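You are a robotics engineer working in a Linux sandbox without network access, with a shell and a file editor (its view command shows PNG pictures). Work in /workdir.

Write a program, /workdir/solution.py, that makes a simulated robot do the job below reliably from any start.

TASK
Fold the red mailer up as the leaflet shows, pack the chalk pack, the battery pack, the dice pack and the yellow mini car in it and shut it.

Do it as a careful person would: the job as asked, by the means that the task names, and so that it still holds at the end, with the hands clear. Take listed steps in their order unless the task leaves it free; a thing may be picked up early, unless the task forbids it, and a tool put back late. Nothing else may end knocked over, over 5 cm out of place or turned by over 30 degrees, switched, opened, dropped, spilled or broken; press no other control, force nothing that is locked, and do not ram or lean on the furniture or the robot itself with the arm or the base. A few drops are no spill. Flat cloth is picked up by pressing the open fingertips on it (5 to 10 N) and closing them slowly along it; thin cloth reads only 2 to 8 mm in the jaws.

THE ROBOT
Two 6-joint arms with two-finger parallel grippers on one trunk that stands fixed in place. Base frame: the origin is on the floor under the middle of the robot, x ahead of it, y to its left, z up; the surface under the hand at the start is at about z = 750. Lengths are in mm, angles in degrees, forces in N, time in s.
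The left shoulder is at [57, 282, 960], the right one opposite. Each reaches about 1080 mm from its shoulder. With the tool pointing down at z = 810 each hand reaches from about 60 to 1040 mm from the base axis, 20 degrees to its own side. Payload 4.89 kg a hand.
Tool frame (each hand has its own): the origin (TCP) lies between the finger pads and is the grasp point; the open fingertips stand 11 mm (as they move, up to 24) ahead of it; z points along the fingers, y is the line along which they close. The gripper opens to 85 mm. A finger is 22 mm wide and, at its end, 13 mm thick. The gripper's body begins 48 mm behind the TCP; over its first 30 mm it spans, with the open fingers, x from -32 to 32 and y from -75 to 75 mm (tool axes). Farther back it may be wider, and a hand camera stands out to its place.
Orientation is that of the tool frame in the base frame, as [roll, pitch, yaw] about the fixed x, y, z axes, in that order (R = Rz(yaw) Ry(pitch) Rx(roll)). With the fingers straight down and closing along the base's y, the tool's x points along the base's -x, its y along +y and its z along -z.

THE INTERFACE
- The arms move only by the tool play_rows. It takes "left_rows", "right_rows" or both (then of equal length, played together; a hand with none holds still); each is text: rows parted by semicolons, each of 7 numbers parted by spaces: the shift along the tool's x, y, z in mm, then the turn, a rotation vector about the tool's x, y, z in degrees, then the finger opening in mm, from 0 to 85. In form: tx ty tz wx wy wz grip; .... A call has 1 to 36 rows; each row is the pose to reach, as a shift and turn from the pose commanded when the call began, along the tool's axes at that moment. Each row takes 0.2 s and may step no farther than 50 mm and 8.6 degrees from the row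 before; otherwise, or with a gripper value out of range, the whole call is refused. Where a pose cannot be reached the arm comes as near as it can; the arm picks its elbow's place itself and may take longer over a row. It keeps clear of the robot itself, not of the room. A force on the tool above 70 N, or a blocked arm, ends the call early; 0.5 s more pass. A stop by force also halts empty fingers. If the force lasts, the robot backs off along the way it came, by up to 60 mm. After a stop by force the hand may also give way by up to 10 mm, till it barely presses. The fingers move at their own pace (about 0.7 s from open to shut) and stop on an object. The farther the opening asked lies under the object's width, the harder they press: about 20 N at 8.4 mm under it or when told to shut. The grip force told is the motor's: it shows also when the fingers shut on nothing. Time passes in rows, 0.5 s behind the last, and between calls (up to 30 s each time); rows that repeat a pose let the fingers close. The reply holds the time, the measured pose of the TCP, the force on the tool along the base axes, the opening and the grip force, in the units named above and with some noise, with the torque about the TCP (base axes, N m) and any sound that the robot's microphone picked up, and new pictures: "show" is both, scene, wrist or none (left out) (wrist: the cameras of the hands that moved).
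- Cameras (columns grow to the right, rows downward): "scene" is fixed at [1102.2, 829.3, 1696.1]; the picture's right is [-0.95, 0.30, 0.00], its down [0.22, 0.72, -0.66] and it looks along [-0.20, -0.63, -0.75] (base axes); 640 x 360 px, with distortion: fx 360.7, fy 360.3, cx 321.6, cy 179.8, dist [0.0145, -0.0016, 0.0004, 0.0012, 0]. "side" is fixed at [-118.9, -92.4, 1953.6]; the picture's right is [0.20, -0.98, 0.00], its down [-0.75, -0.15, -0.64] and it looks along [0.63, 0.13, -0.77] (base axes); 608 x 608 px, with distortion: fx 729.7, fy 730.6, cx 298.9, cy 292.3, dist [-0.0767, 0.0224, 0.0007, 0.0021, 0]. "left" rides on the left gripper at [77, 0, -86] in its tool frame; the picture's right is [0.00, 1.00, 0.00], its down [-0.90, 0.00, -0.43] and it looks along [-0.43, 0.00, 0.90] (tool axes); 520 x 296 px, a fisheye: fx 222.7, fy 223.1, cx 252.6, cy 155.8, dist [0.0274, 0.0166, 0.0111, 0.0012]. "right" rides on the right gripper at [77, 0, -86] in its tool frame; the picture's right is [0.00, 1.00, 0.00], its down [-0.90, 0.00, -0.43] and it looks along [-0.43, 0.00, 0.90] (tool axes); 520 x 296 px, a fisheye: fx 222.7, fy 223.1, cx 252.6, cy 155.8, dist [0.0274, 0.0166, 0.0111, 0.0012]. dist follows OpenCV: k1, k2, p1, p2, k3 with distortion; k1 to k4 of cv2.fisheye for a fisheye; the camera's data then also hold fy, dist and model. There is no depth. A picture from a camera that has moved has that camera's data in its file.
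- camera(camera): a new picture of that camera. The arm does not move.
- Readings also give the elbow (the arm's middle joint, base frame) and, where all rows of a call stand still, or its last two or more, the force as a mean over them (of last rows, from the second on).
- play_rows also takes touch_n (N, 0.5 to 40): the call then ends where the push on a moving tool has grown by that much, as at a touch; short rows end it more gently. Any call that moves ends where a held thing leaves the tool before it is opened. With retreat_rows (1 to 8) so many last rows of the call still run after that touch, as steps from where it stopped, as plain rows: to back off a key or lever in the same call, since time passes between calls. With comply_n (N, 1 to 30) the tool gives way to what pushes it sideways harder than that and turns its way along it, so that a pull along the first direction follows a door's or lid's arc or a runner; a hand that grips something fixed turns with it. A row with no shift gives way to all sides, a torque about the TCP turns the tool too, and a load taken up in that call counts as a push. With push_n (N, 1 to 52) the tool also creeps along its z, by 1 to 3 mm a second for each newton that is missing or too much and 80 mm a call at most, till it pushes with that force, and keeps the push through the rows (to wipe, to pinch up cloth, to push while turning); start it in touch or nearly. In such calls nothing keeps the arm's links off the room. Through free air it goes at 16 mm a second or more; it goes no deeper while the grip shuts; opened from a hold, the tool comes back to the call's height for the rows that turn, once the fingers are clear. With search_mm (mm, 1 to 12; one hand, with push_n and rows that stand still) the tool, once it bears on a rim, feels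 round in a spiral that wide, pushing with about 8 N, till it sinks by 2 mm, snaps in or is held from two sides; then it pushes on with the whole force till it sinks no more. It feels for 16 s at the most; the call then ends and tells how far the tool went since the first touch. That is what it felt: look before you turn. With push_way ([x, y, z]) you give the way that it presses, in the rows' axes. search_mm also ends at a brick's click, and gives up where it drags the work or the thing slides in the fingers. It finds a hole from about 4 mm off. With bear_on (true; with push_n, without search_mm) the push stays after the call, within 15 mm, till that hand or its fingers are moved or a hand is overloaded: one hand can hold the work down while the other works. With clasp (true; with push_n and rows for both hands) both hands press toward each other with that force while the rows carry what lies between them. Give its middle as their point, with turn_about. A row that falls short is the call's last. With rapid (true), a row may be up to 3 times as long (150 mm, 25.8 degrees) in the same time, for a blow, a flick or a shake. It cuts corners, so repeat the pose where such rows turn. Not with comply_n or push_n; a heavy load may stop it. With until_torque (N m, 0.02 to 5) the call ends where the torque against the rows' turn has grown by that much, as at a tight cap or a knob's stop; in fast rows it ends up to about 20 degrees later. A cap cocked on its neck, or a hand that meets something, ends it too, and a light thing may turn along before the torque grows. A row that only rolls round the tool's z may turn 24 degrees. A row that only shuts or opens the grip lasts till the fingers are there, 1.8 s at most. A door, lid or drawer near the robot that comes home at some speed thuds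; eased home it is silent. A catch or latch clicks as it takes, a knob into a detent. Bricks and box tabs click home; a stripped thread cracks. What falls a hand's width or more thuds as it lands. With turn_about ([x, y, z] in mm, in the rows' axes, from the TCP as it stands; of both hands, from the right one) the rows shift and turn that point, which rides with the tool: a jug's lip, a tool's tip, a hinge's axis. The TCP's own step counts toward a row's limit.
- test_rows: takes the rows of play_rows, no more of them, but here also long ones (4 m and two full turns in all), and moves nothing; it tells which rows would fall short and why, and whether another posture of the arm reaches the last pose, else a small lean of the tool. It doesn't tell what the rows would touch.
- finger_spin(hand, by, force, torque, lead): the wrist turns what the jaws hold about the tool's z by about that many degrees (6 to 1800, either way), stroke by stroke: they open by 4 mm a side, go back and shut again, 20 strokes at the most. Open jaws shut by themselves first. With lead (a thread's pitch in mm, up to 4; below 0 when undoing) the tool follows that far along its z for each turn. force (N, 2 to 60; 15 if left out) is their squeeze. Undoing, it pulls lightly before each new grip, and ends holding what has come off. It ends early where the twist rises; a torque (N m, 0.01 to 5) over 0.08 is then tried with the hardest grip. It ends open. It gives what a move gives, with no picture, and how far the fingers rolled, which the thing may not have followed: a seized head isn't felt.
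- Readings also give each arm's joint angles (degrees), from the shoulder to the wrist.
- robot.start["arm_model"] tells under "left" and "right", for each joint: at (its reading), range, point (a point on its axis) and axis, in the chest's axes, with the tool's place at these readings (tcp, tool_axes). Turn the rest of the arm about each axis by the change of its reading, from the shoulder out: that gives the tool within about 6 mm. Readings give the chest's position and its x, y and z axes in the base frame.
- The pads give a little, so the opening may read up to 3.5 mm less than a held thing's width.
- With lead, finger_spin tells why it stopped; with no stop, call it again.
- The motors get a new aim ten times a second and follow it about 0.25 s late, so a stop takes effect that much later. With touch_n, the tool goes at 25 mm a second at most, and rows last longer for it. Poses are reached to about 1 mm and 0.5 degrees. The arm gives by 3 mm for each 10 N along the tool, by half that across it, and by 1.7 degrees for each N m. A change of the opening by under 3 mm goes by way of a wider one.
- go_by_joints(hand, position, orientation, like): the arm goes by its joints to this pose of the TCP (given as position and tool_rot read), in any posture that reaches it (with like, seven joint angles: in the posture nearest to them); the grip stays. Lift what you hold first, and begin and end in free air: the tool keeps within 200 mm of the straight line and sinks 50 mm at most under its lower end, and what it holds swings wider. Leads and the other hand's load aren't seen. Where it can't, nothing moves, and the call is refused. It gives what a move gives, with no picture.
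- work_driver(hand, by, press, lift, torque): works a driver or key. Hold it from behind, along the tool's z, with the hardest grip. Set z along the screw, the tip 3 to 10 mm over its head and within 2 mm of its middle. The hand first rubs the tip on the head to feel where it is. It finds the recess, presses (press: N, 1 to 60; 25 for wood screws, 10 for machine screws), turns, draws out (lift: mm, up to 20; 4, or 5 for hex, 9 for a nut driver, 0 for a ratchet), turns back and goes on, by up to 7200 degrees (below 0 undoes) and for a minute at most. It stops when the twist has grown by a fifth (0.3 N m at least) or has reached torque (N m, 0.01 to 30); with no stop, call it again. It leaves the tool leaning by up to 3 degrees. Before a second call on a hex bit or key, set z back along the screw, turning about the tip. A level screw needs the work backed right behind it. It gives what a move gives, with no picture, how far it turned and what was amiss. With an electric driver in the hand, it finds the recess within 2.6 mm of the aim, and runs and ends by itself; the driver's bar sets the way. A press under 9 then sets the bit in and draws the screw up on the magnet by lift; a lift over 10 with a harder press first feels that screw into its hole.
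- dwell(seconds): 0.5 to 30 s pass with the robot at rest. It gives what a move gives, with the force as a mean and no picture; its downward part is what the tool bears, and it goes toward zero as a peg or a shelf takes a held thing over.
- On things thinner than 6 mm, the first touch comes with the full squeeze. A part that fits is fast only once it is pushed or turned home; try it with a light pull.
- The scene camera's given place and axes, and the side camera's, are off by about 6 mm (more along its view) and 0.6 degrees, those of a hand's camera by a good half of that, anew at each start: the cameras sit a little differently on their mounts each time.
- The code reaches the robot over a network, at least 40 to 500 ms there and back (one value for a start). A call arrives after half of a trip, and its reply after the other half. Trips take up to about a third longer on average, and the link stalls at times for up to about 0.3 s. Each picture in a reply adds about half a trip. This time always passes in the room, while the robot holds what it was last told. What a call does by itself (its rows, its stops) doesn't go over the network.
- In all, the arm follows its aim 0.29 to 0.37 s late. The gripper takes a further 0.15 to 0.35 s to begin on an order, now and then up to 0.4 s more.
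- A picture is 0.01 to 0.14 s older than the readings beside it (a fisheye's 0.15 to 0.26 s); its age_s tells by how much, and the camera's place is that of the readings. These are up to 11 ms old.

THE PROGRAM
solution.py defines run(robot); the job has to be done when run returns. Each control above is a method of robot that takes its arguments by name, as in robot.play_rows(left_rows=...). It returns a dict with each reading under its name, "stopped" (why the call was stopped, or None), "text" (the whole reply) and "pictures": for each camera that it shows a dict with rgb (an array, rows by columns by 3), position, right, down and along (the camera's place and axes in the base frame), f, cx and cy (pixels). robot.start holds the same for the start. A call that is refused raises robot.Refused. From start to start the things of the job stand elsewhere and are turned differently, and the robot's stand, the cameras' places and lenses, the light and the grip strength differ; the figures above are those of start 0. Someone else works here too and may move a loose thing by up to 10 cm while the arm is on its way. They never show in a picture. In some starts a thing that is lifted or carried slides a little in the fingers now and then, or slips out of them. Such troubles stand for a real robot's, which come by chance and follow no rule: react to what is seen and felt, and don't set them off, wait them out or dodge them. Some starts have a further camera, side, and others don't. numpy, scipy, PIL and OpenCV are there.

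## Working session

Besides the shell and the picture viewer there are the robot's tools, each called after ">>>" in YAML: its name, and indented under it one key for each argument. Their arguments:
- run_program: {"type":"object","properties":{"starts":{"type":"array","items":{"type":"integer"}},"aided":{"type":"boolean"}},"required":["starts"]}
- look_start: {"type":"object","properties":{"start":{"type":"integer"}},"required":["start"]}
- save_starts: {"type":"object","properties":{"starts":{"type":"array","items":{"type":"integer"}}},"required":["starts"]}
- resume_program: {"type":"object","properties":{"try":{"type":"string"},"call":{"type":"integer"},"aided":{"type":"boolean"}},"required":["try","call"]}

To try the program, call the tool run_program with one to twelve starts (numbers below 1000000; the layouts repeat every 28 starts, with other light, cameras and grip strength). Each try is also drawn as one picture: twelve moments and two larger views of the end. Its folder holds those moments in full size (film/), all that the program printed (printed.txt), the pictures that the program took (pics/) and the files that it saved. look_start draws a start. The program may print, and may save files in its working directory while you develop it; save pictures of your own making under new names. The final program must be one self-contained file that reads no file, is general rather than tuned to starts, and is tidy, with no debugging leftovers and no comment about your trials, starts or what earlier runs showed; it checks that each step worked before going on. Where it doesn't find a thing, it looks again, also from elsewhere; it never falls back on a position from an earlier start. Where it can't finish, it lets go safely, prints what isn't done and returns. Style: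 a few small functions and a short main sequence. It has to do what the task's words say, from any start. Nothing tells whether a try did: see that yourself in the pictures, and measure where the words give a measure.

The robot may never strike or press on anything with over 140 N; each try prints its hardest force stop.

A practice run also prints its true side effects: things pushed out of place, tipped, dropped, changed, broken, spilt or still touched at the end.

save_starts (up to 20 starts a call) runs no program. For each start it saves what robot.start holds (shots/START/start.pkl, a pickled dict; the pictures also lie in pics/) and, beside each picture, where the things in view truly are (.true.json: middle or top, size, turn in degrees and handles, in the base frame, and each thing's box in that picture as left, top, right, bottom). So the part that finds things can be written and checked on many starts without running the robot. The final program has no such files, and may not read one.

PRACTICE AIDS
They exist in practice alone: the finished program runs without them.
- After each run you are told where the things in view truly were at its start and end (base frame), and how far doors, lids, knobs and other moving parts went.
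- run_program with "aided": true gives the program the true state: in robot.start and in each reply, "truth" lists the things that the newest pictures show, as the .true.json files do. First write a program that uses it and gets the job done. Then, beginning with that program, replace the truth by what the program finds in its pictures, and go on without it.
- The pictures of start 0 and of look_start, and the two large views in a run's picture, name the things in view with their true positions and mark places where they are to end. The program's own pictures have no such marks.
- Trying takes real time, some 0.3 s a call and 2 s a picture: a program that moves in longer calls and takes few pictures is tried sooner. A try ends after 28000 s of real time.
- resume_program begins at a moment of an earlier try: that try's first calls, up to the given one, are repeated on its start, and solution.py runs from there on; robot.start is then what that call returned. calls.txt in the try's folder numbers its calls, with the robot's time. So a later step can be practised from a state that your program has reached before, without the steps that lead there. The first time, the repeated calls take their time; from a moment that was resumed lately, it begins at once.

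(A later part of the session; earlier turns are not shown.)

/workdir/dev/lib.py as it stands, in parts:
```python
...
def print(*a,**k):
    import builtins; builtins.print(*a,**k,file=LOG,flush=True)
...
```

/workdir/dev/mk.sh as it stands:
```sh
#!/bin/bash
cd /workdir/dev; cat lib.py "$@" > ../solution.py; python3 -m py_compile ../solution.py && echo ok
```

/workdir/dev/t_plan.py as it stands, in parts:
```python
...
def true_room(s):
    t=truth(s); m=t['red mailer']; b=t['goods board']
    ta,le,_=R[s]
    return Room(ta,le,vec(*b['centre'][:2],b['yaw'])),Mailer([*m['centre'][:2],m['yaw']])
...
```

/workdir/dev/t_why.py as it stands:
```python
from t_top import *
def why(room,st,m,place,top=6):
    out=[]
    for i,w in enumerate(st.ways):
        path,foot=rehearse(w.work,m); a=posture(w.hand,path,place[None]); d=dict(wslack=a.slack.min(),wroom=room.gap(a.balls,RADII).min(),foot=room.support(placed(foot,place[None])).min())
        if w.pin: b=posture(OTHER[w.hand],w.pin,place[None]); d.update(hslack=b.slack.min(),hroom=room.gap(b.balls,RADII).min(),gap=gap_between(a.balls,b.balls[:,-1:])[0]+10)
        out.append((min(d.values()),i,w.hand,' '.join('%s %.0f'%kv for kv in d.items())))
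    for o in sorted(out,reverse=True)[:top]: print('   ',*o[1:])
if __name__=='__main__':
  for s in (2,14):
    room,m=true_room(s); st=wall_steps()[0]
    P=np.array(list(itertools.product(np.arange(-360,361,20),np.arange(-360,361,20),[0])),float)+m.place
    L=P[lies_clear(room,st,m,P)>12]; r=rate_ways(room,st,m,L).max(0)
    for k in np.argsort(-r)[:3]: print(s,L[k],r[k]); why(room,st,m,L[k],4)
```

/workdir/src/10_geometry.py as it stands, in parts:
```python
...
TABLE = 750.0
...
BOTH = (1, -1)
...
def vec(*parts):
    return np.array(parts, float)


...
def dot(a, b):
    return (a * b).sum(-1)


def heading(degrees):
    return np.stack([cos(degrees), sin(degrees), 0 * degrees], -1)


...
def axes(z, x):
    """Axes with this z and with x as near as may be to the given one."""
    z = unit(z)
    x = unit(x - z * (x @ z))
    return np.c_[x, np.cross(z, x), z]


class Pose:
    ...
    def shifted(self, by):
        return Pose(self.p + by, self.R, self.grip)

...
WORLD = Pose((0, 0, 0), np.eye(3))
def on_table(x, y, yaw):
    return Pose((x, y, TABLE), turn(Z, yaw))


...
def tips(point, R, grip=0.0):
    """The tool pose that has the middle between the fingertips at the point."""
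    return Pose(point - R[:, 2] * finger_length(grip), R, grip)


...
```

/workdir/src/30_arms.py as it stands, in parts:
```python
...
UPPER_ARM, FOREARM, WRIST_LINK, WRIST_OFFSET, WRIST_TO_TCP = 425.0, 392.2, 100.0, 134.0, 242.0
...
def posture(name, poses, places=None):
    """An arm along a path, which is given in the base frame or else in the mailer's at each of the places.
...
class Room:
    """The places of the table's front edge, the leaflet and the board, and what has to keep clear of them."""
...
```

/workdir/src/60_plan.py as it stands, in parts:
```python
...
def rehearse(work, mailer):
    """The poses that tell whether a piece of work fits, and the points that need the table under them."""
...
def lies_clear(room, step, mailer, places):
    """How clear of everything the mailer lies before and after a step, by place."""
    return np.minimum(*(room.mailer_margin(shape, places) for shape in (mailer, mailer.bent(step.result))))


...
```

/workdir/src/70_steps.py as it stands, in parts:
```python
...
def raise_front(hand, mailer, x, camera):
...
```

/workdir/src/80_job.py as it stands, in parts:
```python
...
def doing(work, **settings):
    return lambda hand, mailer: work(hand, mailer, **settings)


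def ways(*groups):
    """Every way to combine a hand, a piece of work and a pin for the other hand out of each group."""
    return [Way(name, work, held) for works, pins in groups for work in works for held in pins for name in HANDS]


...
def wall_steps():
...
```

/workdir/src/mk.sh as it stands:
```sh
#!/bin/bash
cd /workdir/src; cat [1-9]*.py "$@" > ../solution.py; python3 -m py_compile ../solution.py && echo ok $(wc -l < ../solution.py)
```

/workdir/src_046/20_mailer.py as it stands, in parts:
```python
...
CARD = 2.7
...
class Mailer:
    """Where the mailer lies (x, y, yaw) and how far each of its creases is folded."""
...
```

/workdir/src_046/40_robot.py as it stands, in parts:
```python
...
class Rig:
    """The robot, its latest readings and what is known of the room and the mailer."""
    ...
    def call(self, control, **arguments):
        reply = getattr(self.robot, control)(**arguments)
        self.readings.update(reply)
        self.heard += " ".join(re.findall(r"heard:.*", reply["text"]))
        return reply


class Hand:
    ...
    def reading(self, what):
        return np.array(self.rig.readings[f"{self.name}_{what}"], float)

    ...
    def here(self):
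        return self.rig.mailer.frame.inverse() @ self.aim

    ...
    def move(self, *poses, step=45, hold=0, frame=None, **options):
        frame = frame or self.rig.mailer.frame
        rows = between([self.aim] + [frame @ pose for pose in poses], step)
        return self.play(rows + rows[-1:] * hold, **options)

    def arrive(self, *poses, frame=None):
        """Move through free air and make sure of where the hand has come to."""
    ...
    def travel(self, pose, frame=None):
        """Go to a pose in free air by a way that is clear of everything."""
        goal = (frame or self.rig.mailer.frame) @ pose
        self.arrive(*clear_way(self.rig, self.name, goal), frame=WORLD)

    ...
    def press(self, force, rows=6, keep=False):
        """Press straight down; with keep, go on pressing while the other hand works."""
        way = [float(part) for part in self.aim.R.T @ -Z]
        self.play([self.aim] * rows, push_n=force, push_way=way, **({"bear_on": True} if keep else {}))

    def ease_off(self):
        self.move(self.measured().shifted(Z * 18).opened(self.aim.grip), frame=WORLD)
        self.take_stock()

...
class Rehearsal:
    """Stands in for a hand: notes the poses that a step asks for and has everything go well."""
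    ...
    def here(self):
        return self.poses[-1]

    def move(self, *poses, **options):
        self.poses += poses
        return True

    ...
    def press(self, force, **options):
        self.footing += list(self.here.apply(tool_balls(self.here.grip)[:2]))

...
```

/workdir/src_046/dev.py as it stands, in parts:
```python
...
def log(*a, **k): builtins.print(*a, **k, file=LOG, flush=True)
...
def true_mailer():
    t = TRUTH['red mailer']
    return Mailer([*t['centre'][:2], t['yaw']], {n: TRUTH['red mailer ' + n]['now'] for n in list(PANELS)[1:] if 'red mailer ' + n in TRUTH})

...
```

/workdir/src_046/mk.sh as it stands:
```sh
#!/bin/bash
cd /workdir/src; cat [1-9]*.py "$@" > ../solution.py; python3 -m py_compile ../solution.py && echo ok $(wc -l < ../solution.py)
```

View /workdir/pics/s.png

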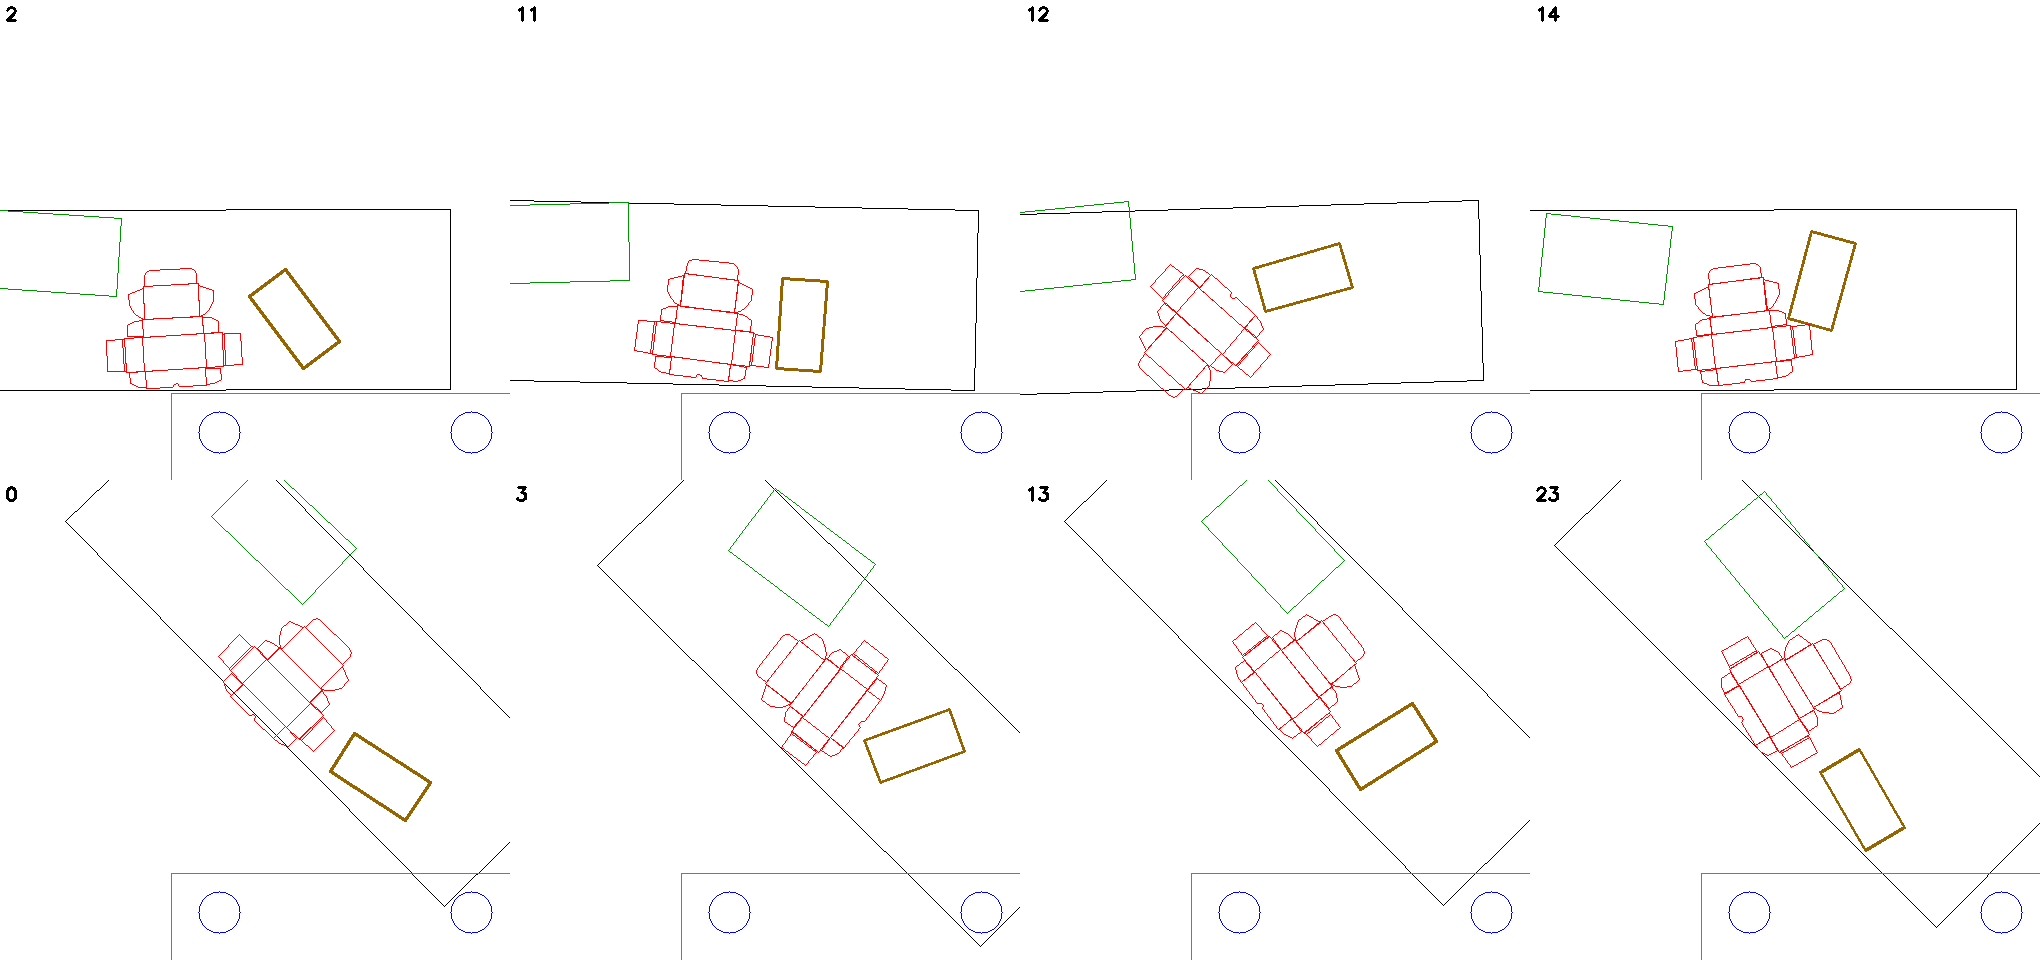

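```bash
cd /workdir/dev; export OMP_NUM_THREADS=1; cat > /tmp/w.py <<'E'
import sys; sys.path.insert(0,'/workdir/dev')
from t_why import *
for s,places in ((2,[(505,509,-87),(465,549,-87),(505,469,-87)]),(11,[(500,470,-97)]),(14,[(500,520,-83)])):
    room,m=true_room(s); st=wall_steps()[0]; print(s,m.place)
    for p in places:
        p=vec(*p); print(p,lies_clear(room,st,m,p[None])); why(room,st,m,p,8)
E
python3 /tmp/w.py
```

```text
2 [325. 569. -87.]
[505. 509. -87.] [-16.3]
    28 left wslack -7 wroom 88 foot 176 hslack 37 hroom 34 gap 35
    26 left wslack -7 wroom 88 foot 176 hslack 5 hroom 25 gap 63
    18 left wslack -7 wroom 88 foot 176 hslack 5 hroom 25 gap 9
    42 left wslack -19 wroom 88 foot 179 hslack 72 hroom -5 gap 41
    40 left wslack -19 wroom 88 foot 179 hslack 85 hroom -10 gap 52
    38 left wslack -19 wroom 88 foot 179 hslack 23 hroom 18 gap 53
    20 left wslack -7 wroom 88 foot 176 hslack 37 hroom 34 gap -23
    15 right wslack -43 wroom 88 foot 180 hslack 83 hroom 88 gap -19
[465. 549. -87.] [6.4]
    28 left wslack -14 wroom 81 foot 136 hslack 17 hroom 88 gap 35
    26 left wslack -14 wroom 81 foot 136 hslack -11 hroom 52 gap 63
    18 left wslack -14 wroom 81 foot 136 hslack -11 hroom 52 gap 9
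    20 left wslack -14 wroom 81 foot 136 hslack 17 hroom 88 gap -23
    42 left wslack -35 wroom 84 foot 139 hslack 71 hroom 44 gap 41
    40 left wslack -35 wroom 84 foot 139 hslack 76 hroom 9 gap 52
    38 left wslack -35 wroom 84 foot 139 hslack 15 hroom 31 gap 53
    15 right wslack -66 wroom 85 foot 140 hslack 57 hroom 59 gap -30
[505. 469. -87.] [-32.]
    11 right wslack -7 wroom 65 foot 180 hslack 142 hroom 84 gap 9
    9 right wslack -7 wroom 65 foot 180 hslack 16 hroom 88 gap 19
    5 right wslack -7 wroom 51 foot 180 hslack 84 hroom 88 gap -1
    3 right wslack -7 wroom 51 foot 180 hslack 142 hroom 84 gap 9
    1 right wslack -7 wroom 51 foot 180 hslack 16 hroom 88 gap 19
    15 right wslack -7 wroom 65 foot 180 hslack 99 hroom 88 gap -12
    7 right wslack -7 wroom 51 foot 180 hslack 99 hroom 88 gap -12
    28 left wslack -17 wroom 88 foot 176 hslack 73 hroom 28 gap 35
11 [354. 506. -97.]
[500. 470. -97.] [-5.2]
    28 left wslack -5 wroom 88 foot 161 hslack 72 hroom 67 gap 35
    26 left wslack -5 wroom 88 foot 161 hslack 54 hroom 40 gap 63
    18 left wslack -5 wroom 88 foot 161 hslack 54 hroom 40 gap 9
    24 left wslack -5 wroom 88 foot 161 hslack -12 hroom 73 gap 61
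    16 left wslack -5 wroom 88 foot 161 hslack -12 hroom 73 gap 56
    11 right wslack -13 wroom 88 foot 153 hslack 143 hroom 88 gap 9
    9 right wslack -13 wroom 88 foot 153 hslack -10 hroom 88 gap 0
    5 right wslack -13 wroom 84 foot 153 hslack 100 hroom 88 gap -0
14 [340. 437. -83.]
[500. 520. -83.] [-32.4]
    28 left wslack -11 wroom 77 foot 169 hslack 29 hroom 65 gap 35
    26 left wslack -11 wroom 77 foot 169 hslack -8 hroom 73 gap 63
    18 left wslack -11 wroom 88 foot 169 hslack -8 hroom 73 gap 9
    42 left wslack -20 wroom 88 foot 176 hslack 73 hroom 13 gap 41
    40 left wslack -20 wroom 88 foot 176 hslack 73 hroom 23 gap 52
    38 left wslack -20 wroom 88 foot 176 hslack 2 hroom 64 gap 53
    20 left wslack -11 wroom 88 foot 169 hslack 29 hroom 65 gap -23
    15 right wslack -49 wroom 88 foot 178 hslack 91 hroom 21 gap -16
```

```bash
cd /workdir/dev; export OMP_NUM_THREADS=1; cat > t_terms.py <<'E'
from t_why import *
import inspect,load
src=''.join(open('/workdir/src/30_arms.py').read().split('def posture')[1].split('def gap_between')[0])
src='def terms'+src.split('    slack = np.min(')[0]+'''    return dict(reach=UPPER_ARM + FOREARM - span, inner=radius - WRIST_OFFSET - 50, bend=4 * (160 - bend), lift=4 * (lift + 90),
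       w1=4 * (lift + bend + pitch[..., 0] + 60), roll=4 * (174 - abs(roll)), sing=400 * (.93 - abs(dot(z, inward))), cuff=cuff[..., 2] - TABLE - 73)
'''
exec(src)
def explain(st,i,m,p):
    w=st.ways[i]; path,_=rehearse(w.work,m); t=terms(w.hand,path,p[None])
    for k,v in t.items():
        if v.min()<25: j=v[0].argmin(); q=path[j]; print('  way',i,w.hand,k,'%.0f'%v.min(),'pose',j,'of',len(path),q.p,'z',q.R[:,2].round(2)*10)
if __name__=='__main__':
    room,m=true_room(2); st=wall_steps()[0]
    for p,i in (((505,509,-87),28),((465,549,-87),28),((505,469,-87),11),((385,509,-87),22)):
        print(p); explain(st,i,m,vec(*p))
E
python3 t_terms.py
```

```text
(505, 509, -87)
  way 28 left bend -7 pose 9 of 11 [-40.  -89.2  68.5] z [ 0.   5.  -8.7]
(465, 549, -87)
  way 28 left bend -14 pose 9 of 11 [-40.  -89.2  68.5] z [ 0.   5.  -8.7]
(505, 469, -87)
  way 11 right reach -7 pose 3 of 11 [ 40.  -48.7  39.2] z [  0.    0.4 -10. ]
(385, 509, -87)
  way 22 left inner -21 pose 9 of 11 [-40.  -89.2  68.5] z [ 0.   5.  -8.7]
  way 22 left bend -57 pose 6 of 11 [-40.  -74.   41.2] z [ 0.   4.4 -9. ]
```

```bash
cd /workdir/dev; python3 -c "
import pickle
s=pickle.load(open('/workdir/shots/2/start.pkl','rb'))
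print(s['arm_model']['left'])
"; grep -l test_rows *.py ../runs/*/printed.txt 2>/dev/null | head; grep -h "fell short\|could not\|falls short" ../runs/*/trace.txt | head -20
```

```text
{'at': [-37.94, -22.6, 0.0, 117.1, 94.51, 90.0, -37.94], 'range': [[-170.0, 170.0], [-95.0, 112.0], [0.0, 0.0], [2.0, 164.0], [-66.0, 273.0], [-170.0, 170.0], [-175.0, 175.0]], 'point': [[60.0, 420.0, 0.0], [144.9, 311.2, 0.0], [144.9, 311.2, 0.0], [-64.5, 314.0, 392.4], [243.7, 554.3, 361.6], [321.8, 454.2, 361.6], [400.6, 515.7, 261.6]], 'axis': [[0.0, 0.0, -1.0], [-0.6149, 0.7886, 0.0], [0.0, 0.0, 0.0], [-0.6149, 0.7886, 0.0], [0.6149, -0.7886, 0.0], [0.7886, 0.6149, 0.0001], [-0.0001, 0.0, 1.0]], 'slides': [False, False, False, False, False, False, False], 'tcp': [400.6, 515.7, 119.6], 'tool_axes': [[-1.0, 0.0, -0.0001], [0.0, 1.0, 0.0], [0.0001, 0.0, -1.0]]}
```

```bash
cd /workdir/src; cat > /tmp/exp.py <<'E'

def run(robot):
    rig = Rig(robot)
    hand = rig.hands['left']
    for place in ((505,509,-87),(465,549,-87),(445,520,-87),(425,549,-87),(405,509,-87),(385,560,-87)):
        for c in BOTH:
            r = Rehearsal(); raise_front(r, Mailer(place), -40, c * X)
            path = [on_table(*place) @ p for p in rehearse(doing(raise_front, x=-40, camera=c * X), Mailer(place))[0]]
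            rep = robot.test_rows(left_rows="; ".join(map(hand.row_text, path)))
            print(place, c, posture('left', path).slack.round()[0], rep['text'][:420].replace('\n', ' '))
E
./mk.sh /tmp/exp.py
```

```text
ok 1795
```

>>> run_program:
  starts: [2]
  aided: true

```text
start 2: the program ran to its end; ended at 3 s after 12 calls; force stops 0; side effects: none; picture: runs/047_start2/film.png
truly, at the start (base frame, mm): red mailer middle [325.0, 569.0, 751.0], turned -87.0 degrees; chalk pack middle [409.0, 147.0, 767.0], turned -56.0 degrees; red mailer inside top [329.0, 569.0, 753.0], turned -87.0 degrees; battery pack middle [465.0, 189.0, 767.0], turned -50.0 degrees; dice pack middle [521.0, 232.0, 768.0], turned -43.0 degrees; yellow mini car middle [354.0, 104.0, 769.0], turned -59.0 degrees; red mailer back wall middle [411.0, 574.0, 751.0], turned to -0.0 degrees (shut 90.0, open 0.0); red mailer right back ear middle [417.0, 449.0, 751.0], turned to 0.0 degrees (shut 90.0, open 0.0); red mailer right outer wall middle [333.0, 436.0, 751.0], turned to -0.0 degrees (shut 90.0, open 0.0); red mailer lid middle [495.0, 579.0, 751.0], turned to -0.0 degrees (shut 90.0, open 0.0); red mailer right lid wing middle [503.0, 465.0, 751.0], turned to 0.0 degrees (shut 90.0, open 0.0); red mailer right wall top middle [335.0, 403.0, 751.0], turned to 0.0 degrees (shut 90.0, open 0.0); goods board middle [437.0, 168.0, 754.0], turned -53.0 degrees; red mailer right inner wall middle [337.0, 371.0, 751.0], turned to 0.0 degrees (shut 90.0, open 0.0); red mailer front wall middle [239.0, 564.0, 751.0], turned to 0.0 degrees (shut 90.0, open 0.0); red mailer right front ear middle [248.0, 439.0, 751.0], turned to -0.0 degrees (shut 90.0,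 open 0.0)
truly, at the end (base frame, mm): red mailer middle [325.0, 569.0, 751.0], turned -87.0 degrees; chalk pack middle [409.0, 147.0, 767.0], turned -56.0 degrees; red mailer inside top [329.0, 569.0, 753.0], turned -87.0 degrees; battery pack middle [465.0, 189.0, 767.0], turned -50.0 degrees; dice pack middle [521.0, 232.0, 768.0], turned -43.0 degrees; yellow mini car middle [354.0, 104.0, 769.0], turned -59.0 degrees; red mailer back wall middle [411.0, 574.0, 751.0], turned to -0.0 degrees (shut 90.0, open 0.0); red mailer right back ear middle [417.0, 449.0, 751.0], turned to 0.0 degrees (shut 90.0, open 0.0); red mailer right outer wall middle [333.0, 436.0, 751.0], turned to -0.0 degrees (shut 90.0, open 0.0); red mailer lid middle [495.0, 579.0, 751.0], turned to -0.0 degrees (shut 90.0, open 0.0); red mailer right lid wing middle [503.0, 465.0, 751.0], turned to 0.0 degrees (shut 90.0, open 0.0); red mailer right wall top middle [335.0, 403.0, 751.0], turned to 0.0 degrees (shut 90.0, open 0.0); goods board middle [437.0, 168.0, 754.0], turned -53.0 degrees; red mailer right inner wall middle [337.0, 371.0, 751.0], turned to 0.0 degrees (shut 90.0, open 0.0); red mailer front wall middle [239.0, 564.0, 751.0], turned to 0.0 degrees (shut 90.0, open 0.0); red mailer right front ear middle [248.0, 439.0, 751.0], turned to -0.0 degrees (shut 90.0, open 0.0)
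truly, parts that move: red mailer back wall turns from 90 (shut) to 0 (open) degrees: -0 at the start, -0 to -0 on the way, -0 at the end; red mailer right back ear turns from 90 (shut) to 0 (open) degrees: 0 at the start, 0 to 0 on the way, 0 at the end; red mailer right outer wall turns from 90 (shut) to 0 (open) degrees: -0 at the start, -0 to -0 on the way, -0 at the end; red mailer lid turns from 90 (shut) to 0 (open) degrees: -0 at the start, -0 to -0 on the way, -0 at the end; red mailer right lid wing turns from 90 (shut) to 0 (open) degrees: 0 at the start, 0 to 0 on the way, 0 at the end; red mailer right wall top turns from 90 (shut) to 0 (open) degrees: 0 at the start, 0 to 0 on the way, 0 at the end; red mailer right inner wall turns from 90 (shut) to 0 (open) degrees: 0 at the start, 0 to 0 on the way, 0 at the end; red mailer front wall turns from 90 (shut) to 0 (open) degrees: 0 at the start, 0 to 0 on the way, 0 at the end
 reaches the last pose from here; it does with the tool turned by [-14.0, -1.0, -4.0] degrees about the base axes)
(445, 520, -87) -1 [ 46.  32.  43.  52.   6.  -3. -23. -23.  -8. -35.   8.] left hand would fall short: row 5, 6, 7, 8, 9, 10, 11 (row 5: the arm would meet the robot's body; short by 5.0 mm and 1.0 degrees; no clear posture reaches the last pose from here; it does with the tool turned by [-1.0, 15.0, 0.0] degrees about the base axes)
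(425, 549, -87) 1 [ 44.  29.  40.  49.   6.  -3. -22. -21.  -7. -30.   9.] left hand would fall short: row 5, 6, 7, 8, 9, 10, 11 (row 5: the arm would meet the robot's body; short by 5.0 mm and 1.0 degrees; no clear posture reaches the last pose from here; it does with the tool turned by [-10.0, -11.0, -3.0] degrees about the base axes)
(425, 549, -87) -1 [ 44.  29.  40.  49.   6.  -3. -22. -21.  -7. -30.   9.] left hand would fall short: row 5, 6, 7, 8, 9, 10, 11 (row 5: the arm would meet the robot's body; short by 5.0 mm and 1.0 degrees; no clear posture reaches the last pose from here; it does with the tool turned by [-1.0, 15.0, 0.0] degrees about the base axes)
(405, 509, -87) 1 [ 24.   6.  17.  27. -15. -28. -49. -47. -32. -47. -10.] left hand would fall short: row 2, 5, 6, 7, 8, 9, 10, 11 (row 2: the arm would meet the robot's body; short by 14.0 mm and 0.0 degrees; no clear posture reaches the last pose from here; it does with the tool turned by [-14.0, -1.0, -4.0] degrees about the base axes)
(405, 509, -87) -1 [ 24.   6.  17.  27. -15. -28. -49. -47. -32. -47. -10.] left hand would fall short: row 2, 5, 6, 7, 8, 9, 10, 11 (row 2: the arm would meet the robot's body; short by 14.0 mm and 0.0 degrees; no clear posture reaches the last pose from here; it does with the tool turned by [-1.0, 15.0, 0.0] degrees about the base axes)
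(385, 560, -87) 1 [ 30.  13.  22.  32.  -5. -17. -33. -31. -19. -33.   0.] left hand would fall short: row 5, 6, 7, 8, 9, 10, 11 (row 5: the arm would meet the robot's body; short by 23.0 mm and 6.0 degrees; no clear posture reaches the last pose from here; it does with the tool turned by [-10.0, -11.0, -3.0] degrees about the base axes)
(385, 560, -87) -1 [  30.   13.   22.   32.   -5.  -17.  -33.  -31.  -19. -100. -100.] left hand would fall short: row 5, 6, 7, 8, 9, 10, 11 (row 5: the arm would meet the robot's body; short by 23.0 mm and 6.0 degrees; no clear posture reaches the last pose from here; it does with the tool turned by [-1.0, 15.0, 0.0] degrees about the base axes)
```

```bash
cd /workdir; head -5 runs/047_start2/printed.txt | cut -c1-400
```

```text
(505, 509, -87) 1 [75. 64. 75. 85. 35. 29. 10.  9. 23. -7. 33.] left hand would fall short: row 8, 10 (row 8: the arm would meet the robot's body; short by 23.0 mm and 4.0 degrees; another posture of the arm reaches the last pose)
(505, 509, -87) -1 [75. 64. 75. 85. 35. 29. 10.  9. 23. -7. 33.] left hand would fall short: row 8, 10 (row 8: the arm would meet the robot's body; short by 24.0 mm and 4.0 degrees; another posture of the arm reaches the last pose)
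(465, 549, -87) 1 [ 64.  51.  62.  71.  25.  18.  -1.  -1.  13. -14.  25.] left hand would fall short: row 7, 8, 10, 11 (row 7: the arm would meet the robot's body; short by 9.0 mm and 7.0 degrees; another posture of the arm reaches the last pose)
(465, 549, -87) -1 [ 64.  51.  62.  71.  25.  18.  -1.  -1.  13. -14.  25.] left hand would fall short: row 7, 8, 10, 11 (row 7: the arm would meet the robot's body; short by 9.0 mm and 7.0 degrees; another posture of the arm reaches the last pose)
(445, 520, -87) 1 [ 46.  32.  43.  52.   6.  -3. -23. -23.  -8. -35.   8.] left hand would fall short: row 5, 6, 7, 8, 9, 10, 11 (row 5: the arm would meet the robot's body; short by 5.0 mm and 1.0 degrees; no clear posture reaches the last pose from here; it does with the tool turned by [-14.0, -1.0, -4.0] degrees about the base axes)
```

```bash
cd /workdir/src; cat > /tmp/exp.py <<'E'

def now(rig):
    rig.call('camera', camera='scene'); rig.mailer.place = true_mailer().place; return rig.mailer.place
def drag(rig, name, spot, bearing, grip, force, deltas, **opt):
    hand = rig.hands[name]
    g = tips(vec(*spot, CARD + 4), axes(-Z, heading(bearing)), grip)
    hand.travel(g.shifted(Z * 100)); hand.arrive(g); hand.press(force); g = hand.here
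    for d in deltas:
        p0 = rig.mailer.place.copy(); g = hand.here
        hand.move(*(on_table(*(p0 + vec(*d) * t)) @ g for t in np.linspace(0, 1, 14)), frame=WORLD, **opt)
        f = hand.reading('wrist_force'); tq = hand.reading('wrist_torque')
        log('drag', spot, force, d, '->', now(rig) - p0, 'F', f, 'T', tq * 10)
    hand.ease_off(); hand.arrive(hand.here.shifted(Z * 90)); now(rig)
def run(robot):
  try:
    rig = Rig(robot); now(rig)
    R = pickle.load(open('/workdir/dev/rooms.pkl', 'rb')) if 0 else None
    rig.room = Room(vec(200, 400, -90), vec(520, 950, -93), vec(437, 168, -53))
    drag(rig, 'right', (197, 0), 0, 75, 20, [(80, 40, 0), (0, 0, -15), (0, 0, 30), (0, 0, -15)])
    drag(rig, 'right', (197, 0), 0, 75, 10, [(0, 0, -15), (0, 0, 15)])
    rig.hands['right'].arrive(rig.hands['right'].aim.shifted(vec(0, -300, 100)), frame=WORLD)
    drag(rig, 'left', (0, 10), 0, 85, 16, [(30, 30, 0), (-30, 0, 0), (0, 0, -15)])
    drag(rig, 'left', (-197, 0), 0, 75, 30, [(0, 0, -25), (0, 0, 25)])
  except Exception: log(traceback.format_exc())
E
./mk.sh dev.py /tmp/exp.py
```

```text
ok 1887
```

>>> run_program:
  starts: [2]
  aided: true

```text
start 2: the program ran to its end; ended at 30 s after 16 calls; force stops 0; side effects: none; picture: runs/048_start2/film.png
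truly, at the start (base frame, mm): red mailer middle [325.0, 569.0, 751.0], turned -87.0 degrees; chalk pack middle [409.0, 147.0, 767.0], turned -56.0 degrees; red mailer inside top [329.0, 569.0, 753.0], turned -87.0 degrees; battery pack middle [465.0, 189.0, 767.0], turned -50.0 degrees; dice pack middle [521.0, 232.0, 768.0], turned -43.0 degrees; yellow mini car middle [354.0, 104.0, 769.0], turned -59.0 degrees; red mailer back wall middle [411.0, 574.0, 751.0], turned to -0.0 degrees (shut 90.0, open 0.0); red mailer right back ear middle [417.0, 449.0, 751.0], turned to 0.0 degrees (shut 90.0, open 0.0); red mailer right outer wall middle [333.0, 436.0, 751.0], turned to -0.0 degrees (shut 90.0, open 0.0); red mailer lid middle [495.0, 579.0, 751.0], turned to -0.0 degrees (shut 90.0, open 0.0); red mailer right lid wing middle [503.0, 465.0, 751.0], turned to 0.0 degrees (shut 90.0, open 0.0); red mailer right wall top middle [335.0, 403.0, 751.0], turned to 0.0 degrees (shut 90.0, open 0.0); goods board middle [437.0, 168.0, 754.0], turned -53.0 degrees; red mailer right inner wall middle [337.0, 371.0, 751.0], turned to 0.0 degrees (shut 90.0, open 0.0); red mailer front wall middle [239.0, 564.0, 751.0], turned to 0.0 degrees (shut 90.0, open 0.0); red mailer right front ear middle [248.0, 439.0, 751.0], turned to -0.0 degrees (shut 90.0, open 0.0)
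truly, at the end (base frame, mm): red mailer middle [373.0, 606.0, 752.0], turned -89.0 degrees; chalk pack middle [409.0, 147.0, 767.0], turned -56.0 degrees; red mailer inside top [377.0, 606.0, 753.0], turned -89.0 degrees; battery pack middle [465.0, 189.0, 767.0], turned -50.0 degrees; dice pack middle [521.0, 232.0, 768.0], turned -43.0 degrees; yellow mini car middle [354.0, 104.0, 769.0], turned -59.0 degrees; red mailer right inner wall middle [378.0, 408.0, 752.0], turned to 0.1 degrees (shut 90.0, open 0.0); red mailer right wall top middle [377.0, 440.0, 752.0], turned to -0.1 degrees (shut 90.0, open 0.0); red mailer right outer wall middle [377.0, 473.0, 752.0], turned to 0.1 degrees (shut 90.0, open 0.0); red mailer right back ear middle [461.0, 483.0, 752.0], turned to 0.0 degrees (shut 90.0, open 0.0); red mailer right front ear middle [292.0, 479.0, 752.0], turned to 0.0 degrees (shut 90.0, open 0.0); red mailer right lid wing middle [547.0, 496.0, 752.0], turned to 0.2 degrees (shut 90.0, open 0.0); red mailer back wall middle [460.0, 608.0, 752.0], turned to -0.0 degrees (shut 90.0, open 0.0); red mailer front wall middle [288.0, 604.0, 752.0], turned to 0.3 degrees (shut 90.0, open 0.0); goods board middle [437.0, 168.0, 754.0], turned -53.0 degrees; red mailer lid middle [544.0, 610.0, 752.0], turned to -0.0 degrees (shut 90.0, open 0.0)
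truly, parts that move: red mailer back wall turns from 90 (shut) to 0 (open) degrees: -0 at the start, -0 to -0 on the way, -0 at the end; red mailer right back ear turns from 90 (shut) to 0 (open) degrees: 0 at the start, 0 to 0 on the way, 0 at the end; red mailer right outer wall turns from 90 (shut) to 0 (open) degrees: -0 at the start, -0 to 0.1 on the way, 0.1 at the end; red mailer lid turns from 90 (shut) to 0 (open) degrees: -0 at the start, -0 to -0 on the way, -0 at the end; red mailer right lid wing turns from 90 (shut) to 0 (open) degrees: 0 at the start, 0 to 0.2 on the way, 0.2 at the end; red mailer right wall top turns from 90 (shut) to 0 (open) degrees: 0 at the start, -0.4 to 0 on the way, -0.1 at the end; red mailer right inner wall turns from 90 (shut) to 0 (open) degrees: 0 at the start, 0 to 0.5 on the way, 0.1 at the end; red mailer front wall turns from 90 (shut) to 0 (open) degrees: 0 at the start, 0 to 0.3 on the way, 0.3 at the end
```

```bash
cd /workdir; cat runs/048_start2/log.txt; cat runs/048_start2/trace.txt | cut -c1-220 | head -40
```

```text
drag (197, 0) 20 (80, 40, 0) -> [48. 35.  5.] F [-7.3 -4.6 19.1] T [-1.5  5.8 -0.1]
drag (197, 0) 20 (0, 0, -15) -> [ 0. -1. -9.] F [ 7.2 -0.4 15.3] T [-1.6 -5.2  1.9]
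drag (197, 0) 20 (0, 0, 30) -> [14.  0. 11.] F [-4.5  3.5 10.8] T [-0.8  4.7 -1.4]
drag (197, 0) 20 (0, 0, -15) -> [-11.   3.  -7.] F [4.6 1.9 7.7] T [-0.6 -2.2  1. ]
Traceback (most recent call last):
  File "solution.py", line 1882, in run
    drag(rig, 'right', (197, 0), 0, 75, 20, [(80, 40, 0), (0, 0, -15), (0, 0, 30), (0, 0, -15)])
    ~~~~^^^^^^^^^^^^^^^^^^^^^^^^^^^^^^^^^^^^^^^^^^^^^^^^^^^^^^^^^^^^^^^^^^^^^^^^^^^^^^^^^^^^^^^^
  File "solution.py", line 1876, in drag
    hand.ease_off(); hand.arrive(hand.here.shifted(Z * 90)); now(rig)
                     ~~~~~~~~~~~^^^^^^^^^^^^^^^^^^^^^^^^^^^
  File "solution.py", line 473, in arrive
    self.require(norm(self.aim.p - goal.p) < 7, f"the {self.name} hand fell short")
    ~~~~~~~~~~~~^^^^^^^^^^^^^^^^^^^^^^^^^^^^^^^^^^^^^^^^^^^^^^^^^^^^^^^^^^^^^^^^^^^
  File "solution.py", line 512, in require
    raise Trouble(complaint)
<run_path>.Trouble: the right hand fell short

2 6 drag:1870 L [ 57.3 72.7 318.5] F[-0. -0.2 0. ] g85.1 *R [196.9 0. 106.9] F[-0.4 -0.3 -1.2] g74.8 
3 7 drag:1870 L [ 57.2 72.7 318.5] F[ 0.4 -0.3 0.4] g85.1 *R [197.7 -1.2 6.4] F[ 0.1 -0.8 -0.4] g74.8 
4 9 drag:1870 L [ 57.6 72.4 318.8] F[-0.5 0. -0.1] g85.1 *R [197.6 -0.4 2.4] F[ 5.6 -2.1 19.5] g77.6 
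5 13 drag:1873 L [ 57.6 72.3 318.8] F[ 0.5 -0. -0.1] g85.1 *R [162. 79.1 2.1] F[ 4.2 -7.5 19.1] g78.4 
7 17 drag:1873 L [ 91.5 14.9 318.6] F[0. 0.3 0.1] g85.1 *R [192.9 -31.8 2.2] F[ 1.4 7.1 15.3] g78.0 
9 20 drag:1873 L [ 86.9 28.9 318.6] F[-0.4 -0.4 0. ] g85.1 *R [185. 62.5 1.5] F[0.1 1.1 1.3] g75.8 stopped in row 12 (right hand): the held thing left the tool; the commanded pose is now the measured one
10 22 drag:1873 L [ 86.9 28.8 318.6] F[ 0.4 -0.7 0.1] g85.1 *R [179.9 74.4 1.9] F[-3.4 -4.6 10.8] g76.6 right hand out of reach, approached as far as the arm can: row 2 (row 2: joint 3 at its end (1 is at the shoulder); 
12 26 drag:1873 L [ 88.4 -1.9 318.5] F[-0.8 -0.7 -0.3] g85.1 *R [189.4 -18.7 0.3] F[-1.1 4.9 7.7] g77.2 
14 27 drag:1876 L [ 91.5 19.8 318.5] F[ 0.2 -0.1 0.7] g85.1 *R [195.7 -1.7 16.3] F[ 0.4 0.4 -0.1] g75.2 
15 28 drag:1876 L [ 91.6 19.7 318.6] F[ 0.6 -0.7 -0.4] g85.1 *R [196.2 -1.1 54.6] F[-0.1 -0.2 0.9] g75.2 right hand out of reach, approached as far as the arm can: row 1 (row 1: the arm would meet the other arm; short by
16 30 drag:1876 L [ 91.6 19.8 318.5] F[ 0.5 -0.2 0.7] g85.1 *R [196. -1.3 54.6] F[-0. -0.3 -0.7] g75.2 right hand out of reach, approached as far as the arm can: row 1 (row 1: the arm would meet the other arm; short by 2
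```

```bash
cd /workdir/src; python3 - <<'E'
s=open('/tmp/exp.py').read()
a=s.index("    drag(rig, 'right', (197, 0), 0, 75, 20"); b=s.index("  except")
s=s[:a]+'''    drag(rig, 'left', (0, 10), 0, 85, 16, [(60, 0, 0), (0, 60, 0), (0, -60, 0), (-60, 0, 0)])
    drag(rig, 'left', (0, 10), 0, 85, 6, [(60, 0, 0), (0, 60, 0), (0, -60, 0), (-60, 0, 0)])
    drag(rig, 'left', (0, 10), 0, 85, 35, [(60, 0, 0), (0, 60, 0), (0, -60, 0), (-60, 0, 0)])
    drag(rig, 'left', (0, 10), 0, 0, 16, [(60, 0, 0), (0, 60, 0), (0, -60, 0), (-60, 0, 0)])
    drag(rig, 'left', (0, 10), 0, 40, 16, [(60, 0, 0), (0, 60, 0), (0, -60, 0), (-60, 0, 0)], push_n=16)
    drag(rig, 'left', (-197, 0), 0, 75, 30, [(0, 0, -20), (0, 0, 20)], push_n=30)
'''+s[b:]
open('/tmp/exp.py','w').write(s)
E
./mk.sh dev.py /tmp/exp.py
```

```text
ok 1888
```

>>> run_program:
  starts: [2]
  aided: true

```text
start 2: the program ran to its end; ended at 62 s after 34 calls; force stops 1, the hardest at 70 N; side effects: mailer is still touched; mailer back is still touched; picture: runs/049_start2/film.png
truly, at the start (base frame, mm): red mailer middle [325.0, 569.0, 751.0], turned -87.0 degrees; chalk pack middle [409.0, 147.0, 767.0], turned -56.0 degrees; red mailer inside top [329.0, 569.0, 753.0], turned -87.0 degrees; battery pack middle [465.0, 189.0, 767.0], turned -50.0 degrees; dice pack middle [521.0, 232.0, 768.0], turned -43.0 degrees; yellow mini car middle [354.0, 104.0, 769.0], turned -59.0 degrees; red mailer back wall middle [411.0, 574.0, 751.0], turned to -0.0 degrees (shut 90.0, open 0.0); red mailer right back ear middle [417.0, 449.0, 751.0], turned to 0.0 degrees (shut 90.0, open 0.0); red mailer right outer wall middle [333.0, 436.0, 751.0], turned to -0.0 degrees (shut 90.0,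 open 0.0); red mailer lid middle [495.0, 579.0, 751.0], turned to -0.0 degrees (shut 90.0, open 0.0); red mailer right lid wing middle [503.0, 465.0, 751.0], turned to 0.0 degrees (shut 90.0, open 0.0); red mailer right wall top middle [335.0, 403.0, 751.0], turned to 0.0 degrees (shut 90.0, open 0.0); goods board middle [437.0, 168.0, 754.0], turned -53.0 degrees; red mailer right inner wall middle [337.0, 371.0, 751.0], turned to 0.0 degrees (shut 90.0, open 0.0); red mailer front wall middle [239.0, 564.0, 751.0], turned to 0.0 degrees (shut 90.0, open 0.0); red mailer right front ear middle [248.0, 439.0, 751.0], turned to -0.0 degrees (shut 90.0, open 0.0)
truly, at the end (base frame, mm): red mailer middle [321.0, 567.0, 751.0], turned -87.0 degrees; chalk pack middle [409.0, 147.0, 767.0], turned -56.0 degrees; red mailer inside top [325.0, 567.0, 753.0], turned -87.0 degrees; battery pack middle [465.0, 189.0, 767.0], turned -50.0 degrees; dice pack middle [521.0, 232.0, 768.0], turned -43.0 degrees; yellow mini car middle [354.0, 104.0, 769.0], turned -59.0 degrees; red mailer back wall middle [407.0, 572.0, 751.0], turned to 0.0 degrees (shut 90.0, open 0.0); red mailer front wall middle [236.0, 562.0, 752.0], turned to 0.3 degrees (shut 90.0, open 0.0); red mailer left outer wall middle [313.0, 700.0, 752.0], turned to 0.6 degrees (shut 90.0, open 0.0); red mailer right outer wall middle [329.0, 434.0, 752.0], turned to 0.3 degrees (shut 90.0, open 0.0); red mailer left back ear middle [398.0, 697.0, 752.0], turned to 0.1 degrees (shut 90.0, open 0.0); red mailer right back ear middle [413.0, 447.0, 752.0], turned to 0.6 degrees (shut 90.0, open 0.0); red mailer lid middle [491.0, 577.0, 752.0], turned to 0.0 degrees (shut 90.0, open 0.0); red mailer left front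 ear middle [229.0, 687.0, 752.0], turned to 0.0 degrees (shut 90.0, open 0.0); red mailer right front ear middle [244.0, 438.0, 752.0], turned to 0.0 degrees (shut 90.0, open 0.0); red mailer left wall top middle [312.0, 733.0, 752.0], turned to -0.0 degrees (shut 90.0, open 0.0)
truly, parts that move: red mailer back wall turns from 90 (shut) to 0 (open) degrees: -0 at the start, -0 to -0 on the way, 0 at the end; red mailer right back ear turns from 90 (shut) to 0 (open) degrees: 0 at the start, 0 to 0.6 on the way, 0.6 at the end; red mailer right outer wall turns from 90 (shut) to 0 (open) degrees: -0 at the start, -0 to 0.3 on the way, 0.3 at the end; red mailer lid turns from 90 (shut) to 0 (open) degrees: -0 at the start, -0 to -0 on the way, 0 at the end; red mailer right lid wing turns from 90 (shut) to 0 (open) degrees: 0 at the start, 0 to 0.3 on the way, 0.3 at the end; red mailer right wall top turns from 90 (shut) to 0 (open) degrees: 0 at the start, 0 to 0 on the way, 0 at the end; red mailer right inner wall turns from 90 (shut) to 0 (open) degrees: 0 at the start, 0 to 0 on the way, 0 at the end; red mailer front wall turns from 90 (shut) to 0 (open) degrees: 0 at the start, 0 to 0.3 on the way, 0.3 at the end
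```

```bash
cd /workdir; cat runs/049_start2/log.txt; grep -c held runs/049_start2/trace.txt
```

```text
drag (0, 10) 16 (60, 0, 0) -> [24.  1.  1.] F [-7.2 -0.8 16.1] T [-0.6  4.6 -0.4]
drag (0, 10) 16 (0, 60, 0) -> [ 4. 48. -1.] F [ 1.1 -3.   9.2] T [-0.1 -0.4 -0.5]
drag (0, 10) 16 (0, -60, 0) -> [  2. -44.   1.] F [-0.1  3.   8.8] T [ 0.5 -0.1  0.1]
drag (0, 10) 16 (-60, 0, 0) -> [-27.   1.  -1.] F [ 4.2 -1.7 15.2] T [ 0.1 -4.3  0. ]
drag (0, 10) 6 (60, 0, 0) -> [19.  0.  0.] F [-1.3  0.7  3.9] T [0.1 0.8 0.1]
drag (0, 10) 6 (0, 60, 0) -> [ 3. 31.  1.] F [-0.2 -3.3  6.7] T [-0.3 -0.5 -0.4]
drag (0, 10) 6 (0, -60, 0) -> [  2. -40.   0.] F [-0.5  2.9  6.6] T [ 0.2 -1.   0.7]
drag (0, 10) 6 (-60, 0, 0) -> [-33.   1.  -1.] F [ 3.1 -0.8  6.9] T [ 0.  -1.5 -0.1]
Traceback (most recent call last):
  File "solution.py", line 1884, in run
    drag(rig, 'left', (0, 10), 0, 85, 35, [(60, 0, 0), (0, 60, 0), (0, -60, 0), (-60, 0, 0)])
    ~~~~^^^^^^^^^^^^^^^^^^^^^^^^^^^^^^^^^^^^^^^^^^^^^^^^^^^^^^^^^^^^^^^^^^^^^^^^^^^^^^^^^^^^^
  File "solution.py", line 1873, in drag
    hand.move(*(on_table(*(p0 + vec(*d) * t)) @ g for t in np.linspace(0, 1, 14)), frame=WORLD, **opt)
    ~~~~~~~~~^^^^^^^^^^^^^^^^^^^^^^^^^^^^^^^^^^^^^^^^^^^^^^^^^^^^^^^^^^^^^^^^^^^^^^^^^^^^^^^^^^^^^^^^^
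  File "solution.py", line 463, in move
    return self.play(rows + rows[-1:] * hold, **options)
           ~~~~~~~~~^^^^^^^^^^^^^^^^^^^^^^^^^^^^^^^^^^^^
  File "solution.py", line 455, in play
    raise Trouble(f"the {self.name} arm was stopped: {stopped}")
<run_path>.Trouble: the left arm was stopped: stopped in row 6 (left hand): the force on the tool passed its limit at 70 N (the readings are from after the stop); the commanded pose is now the measured one

1
```

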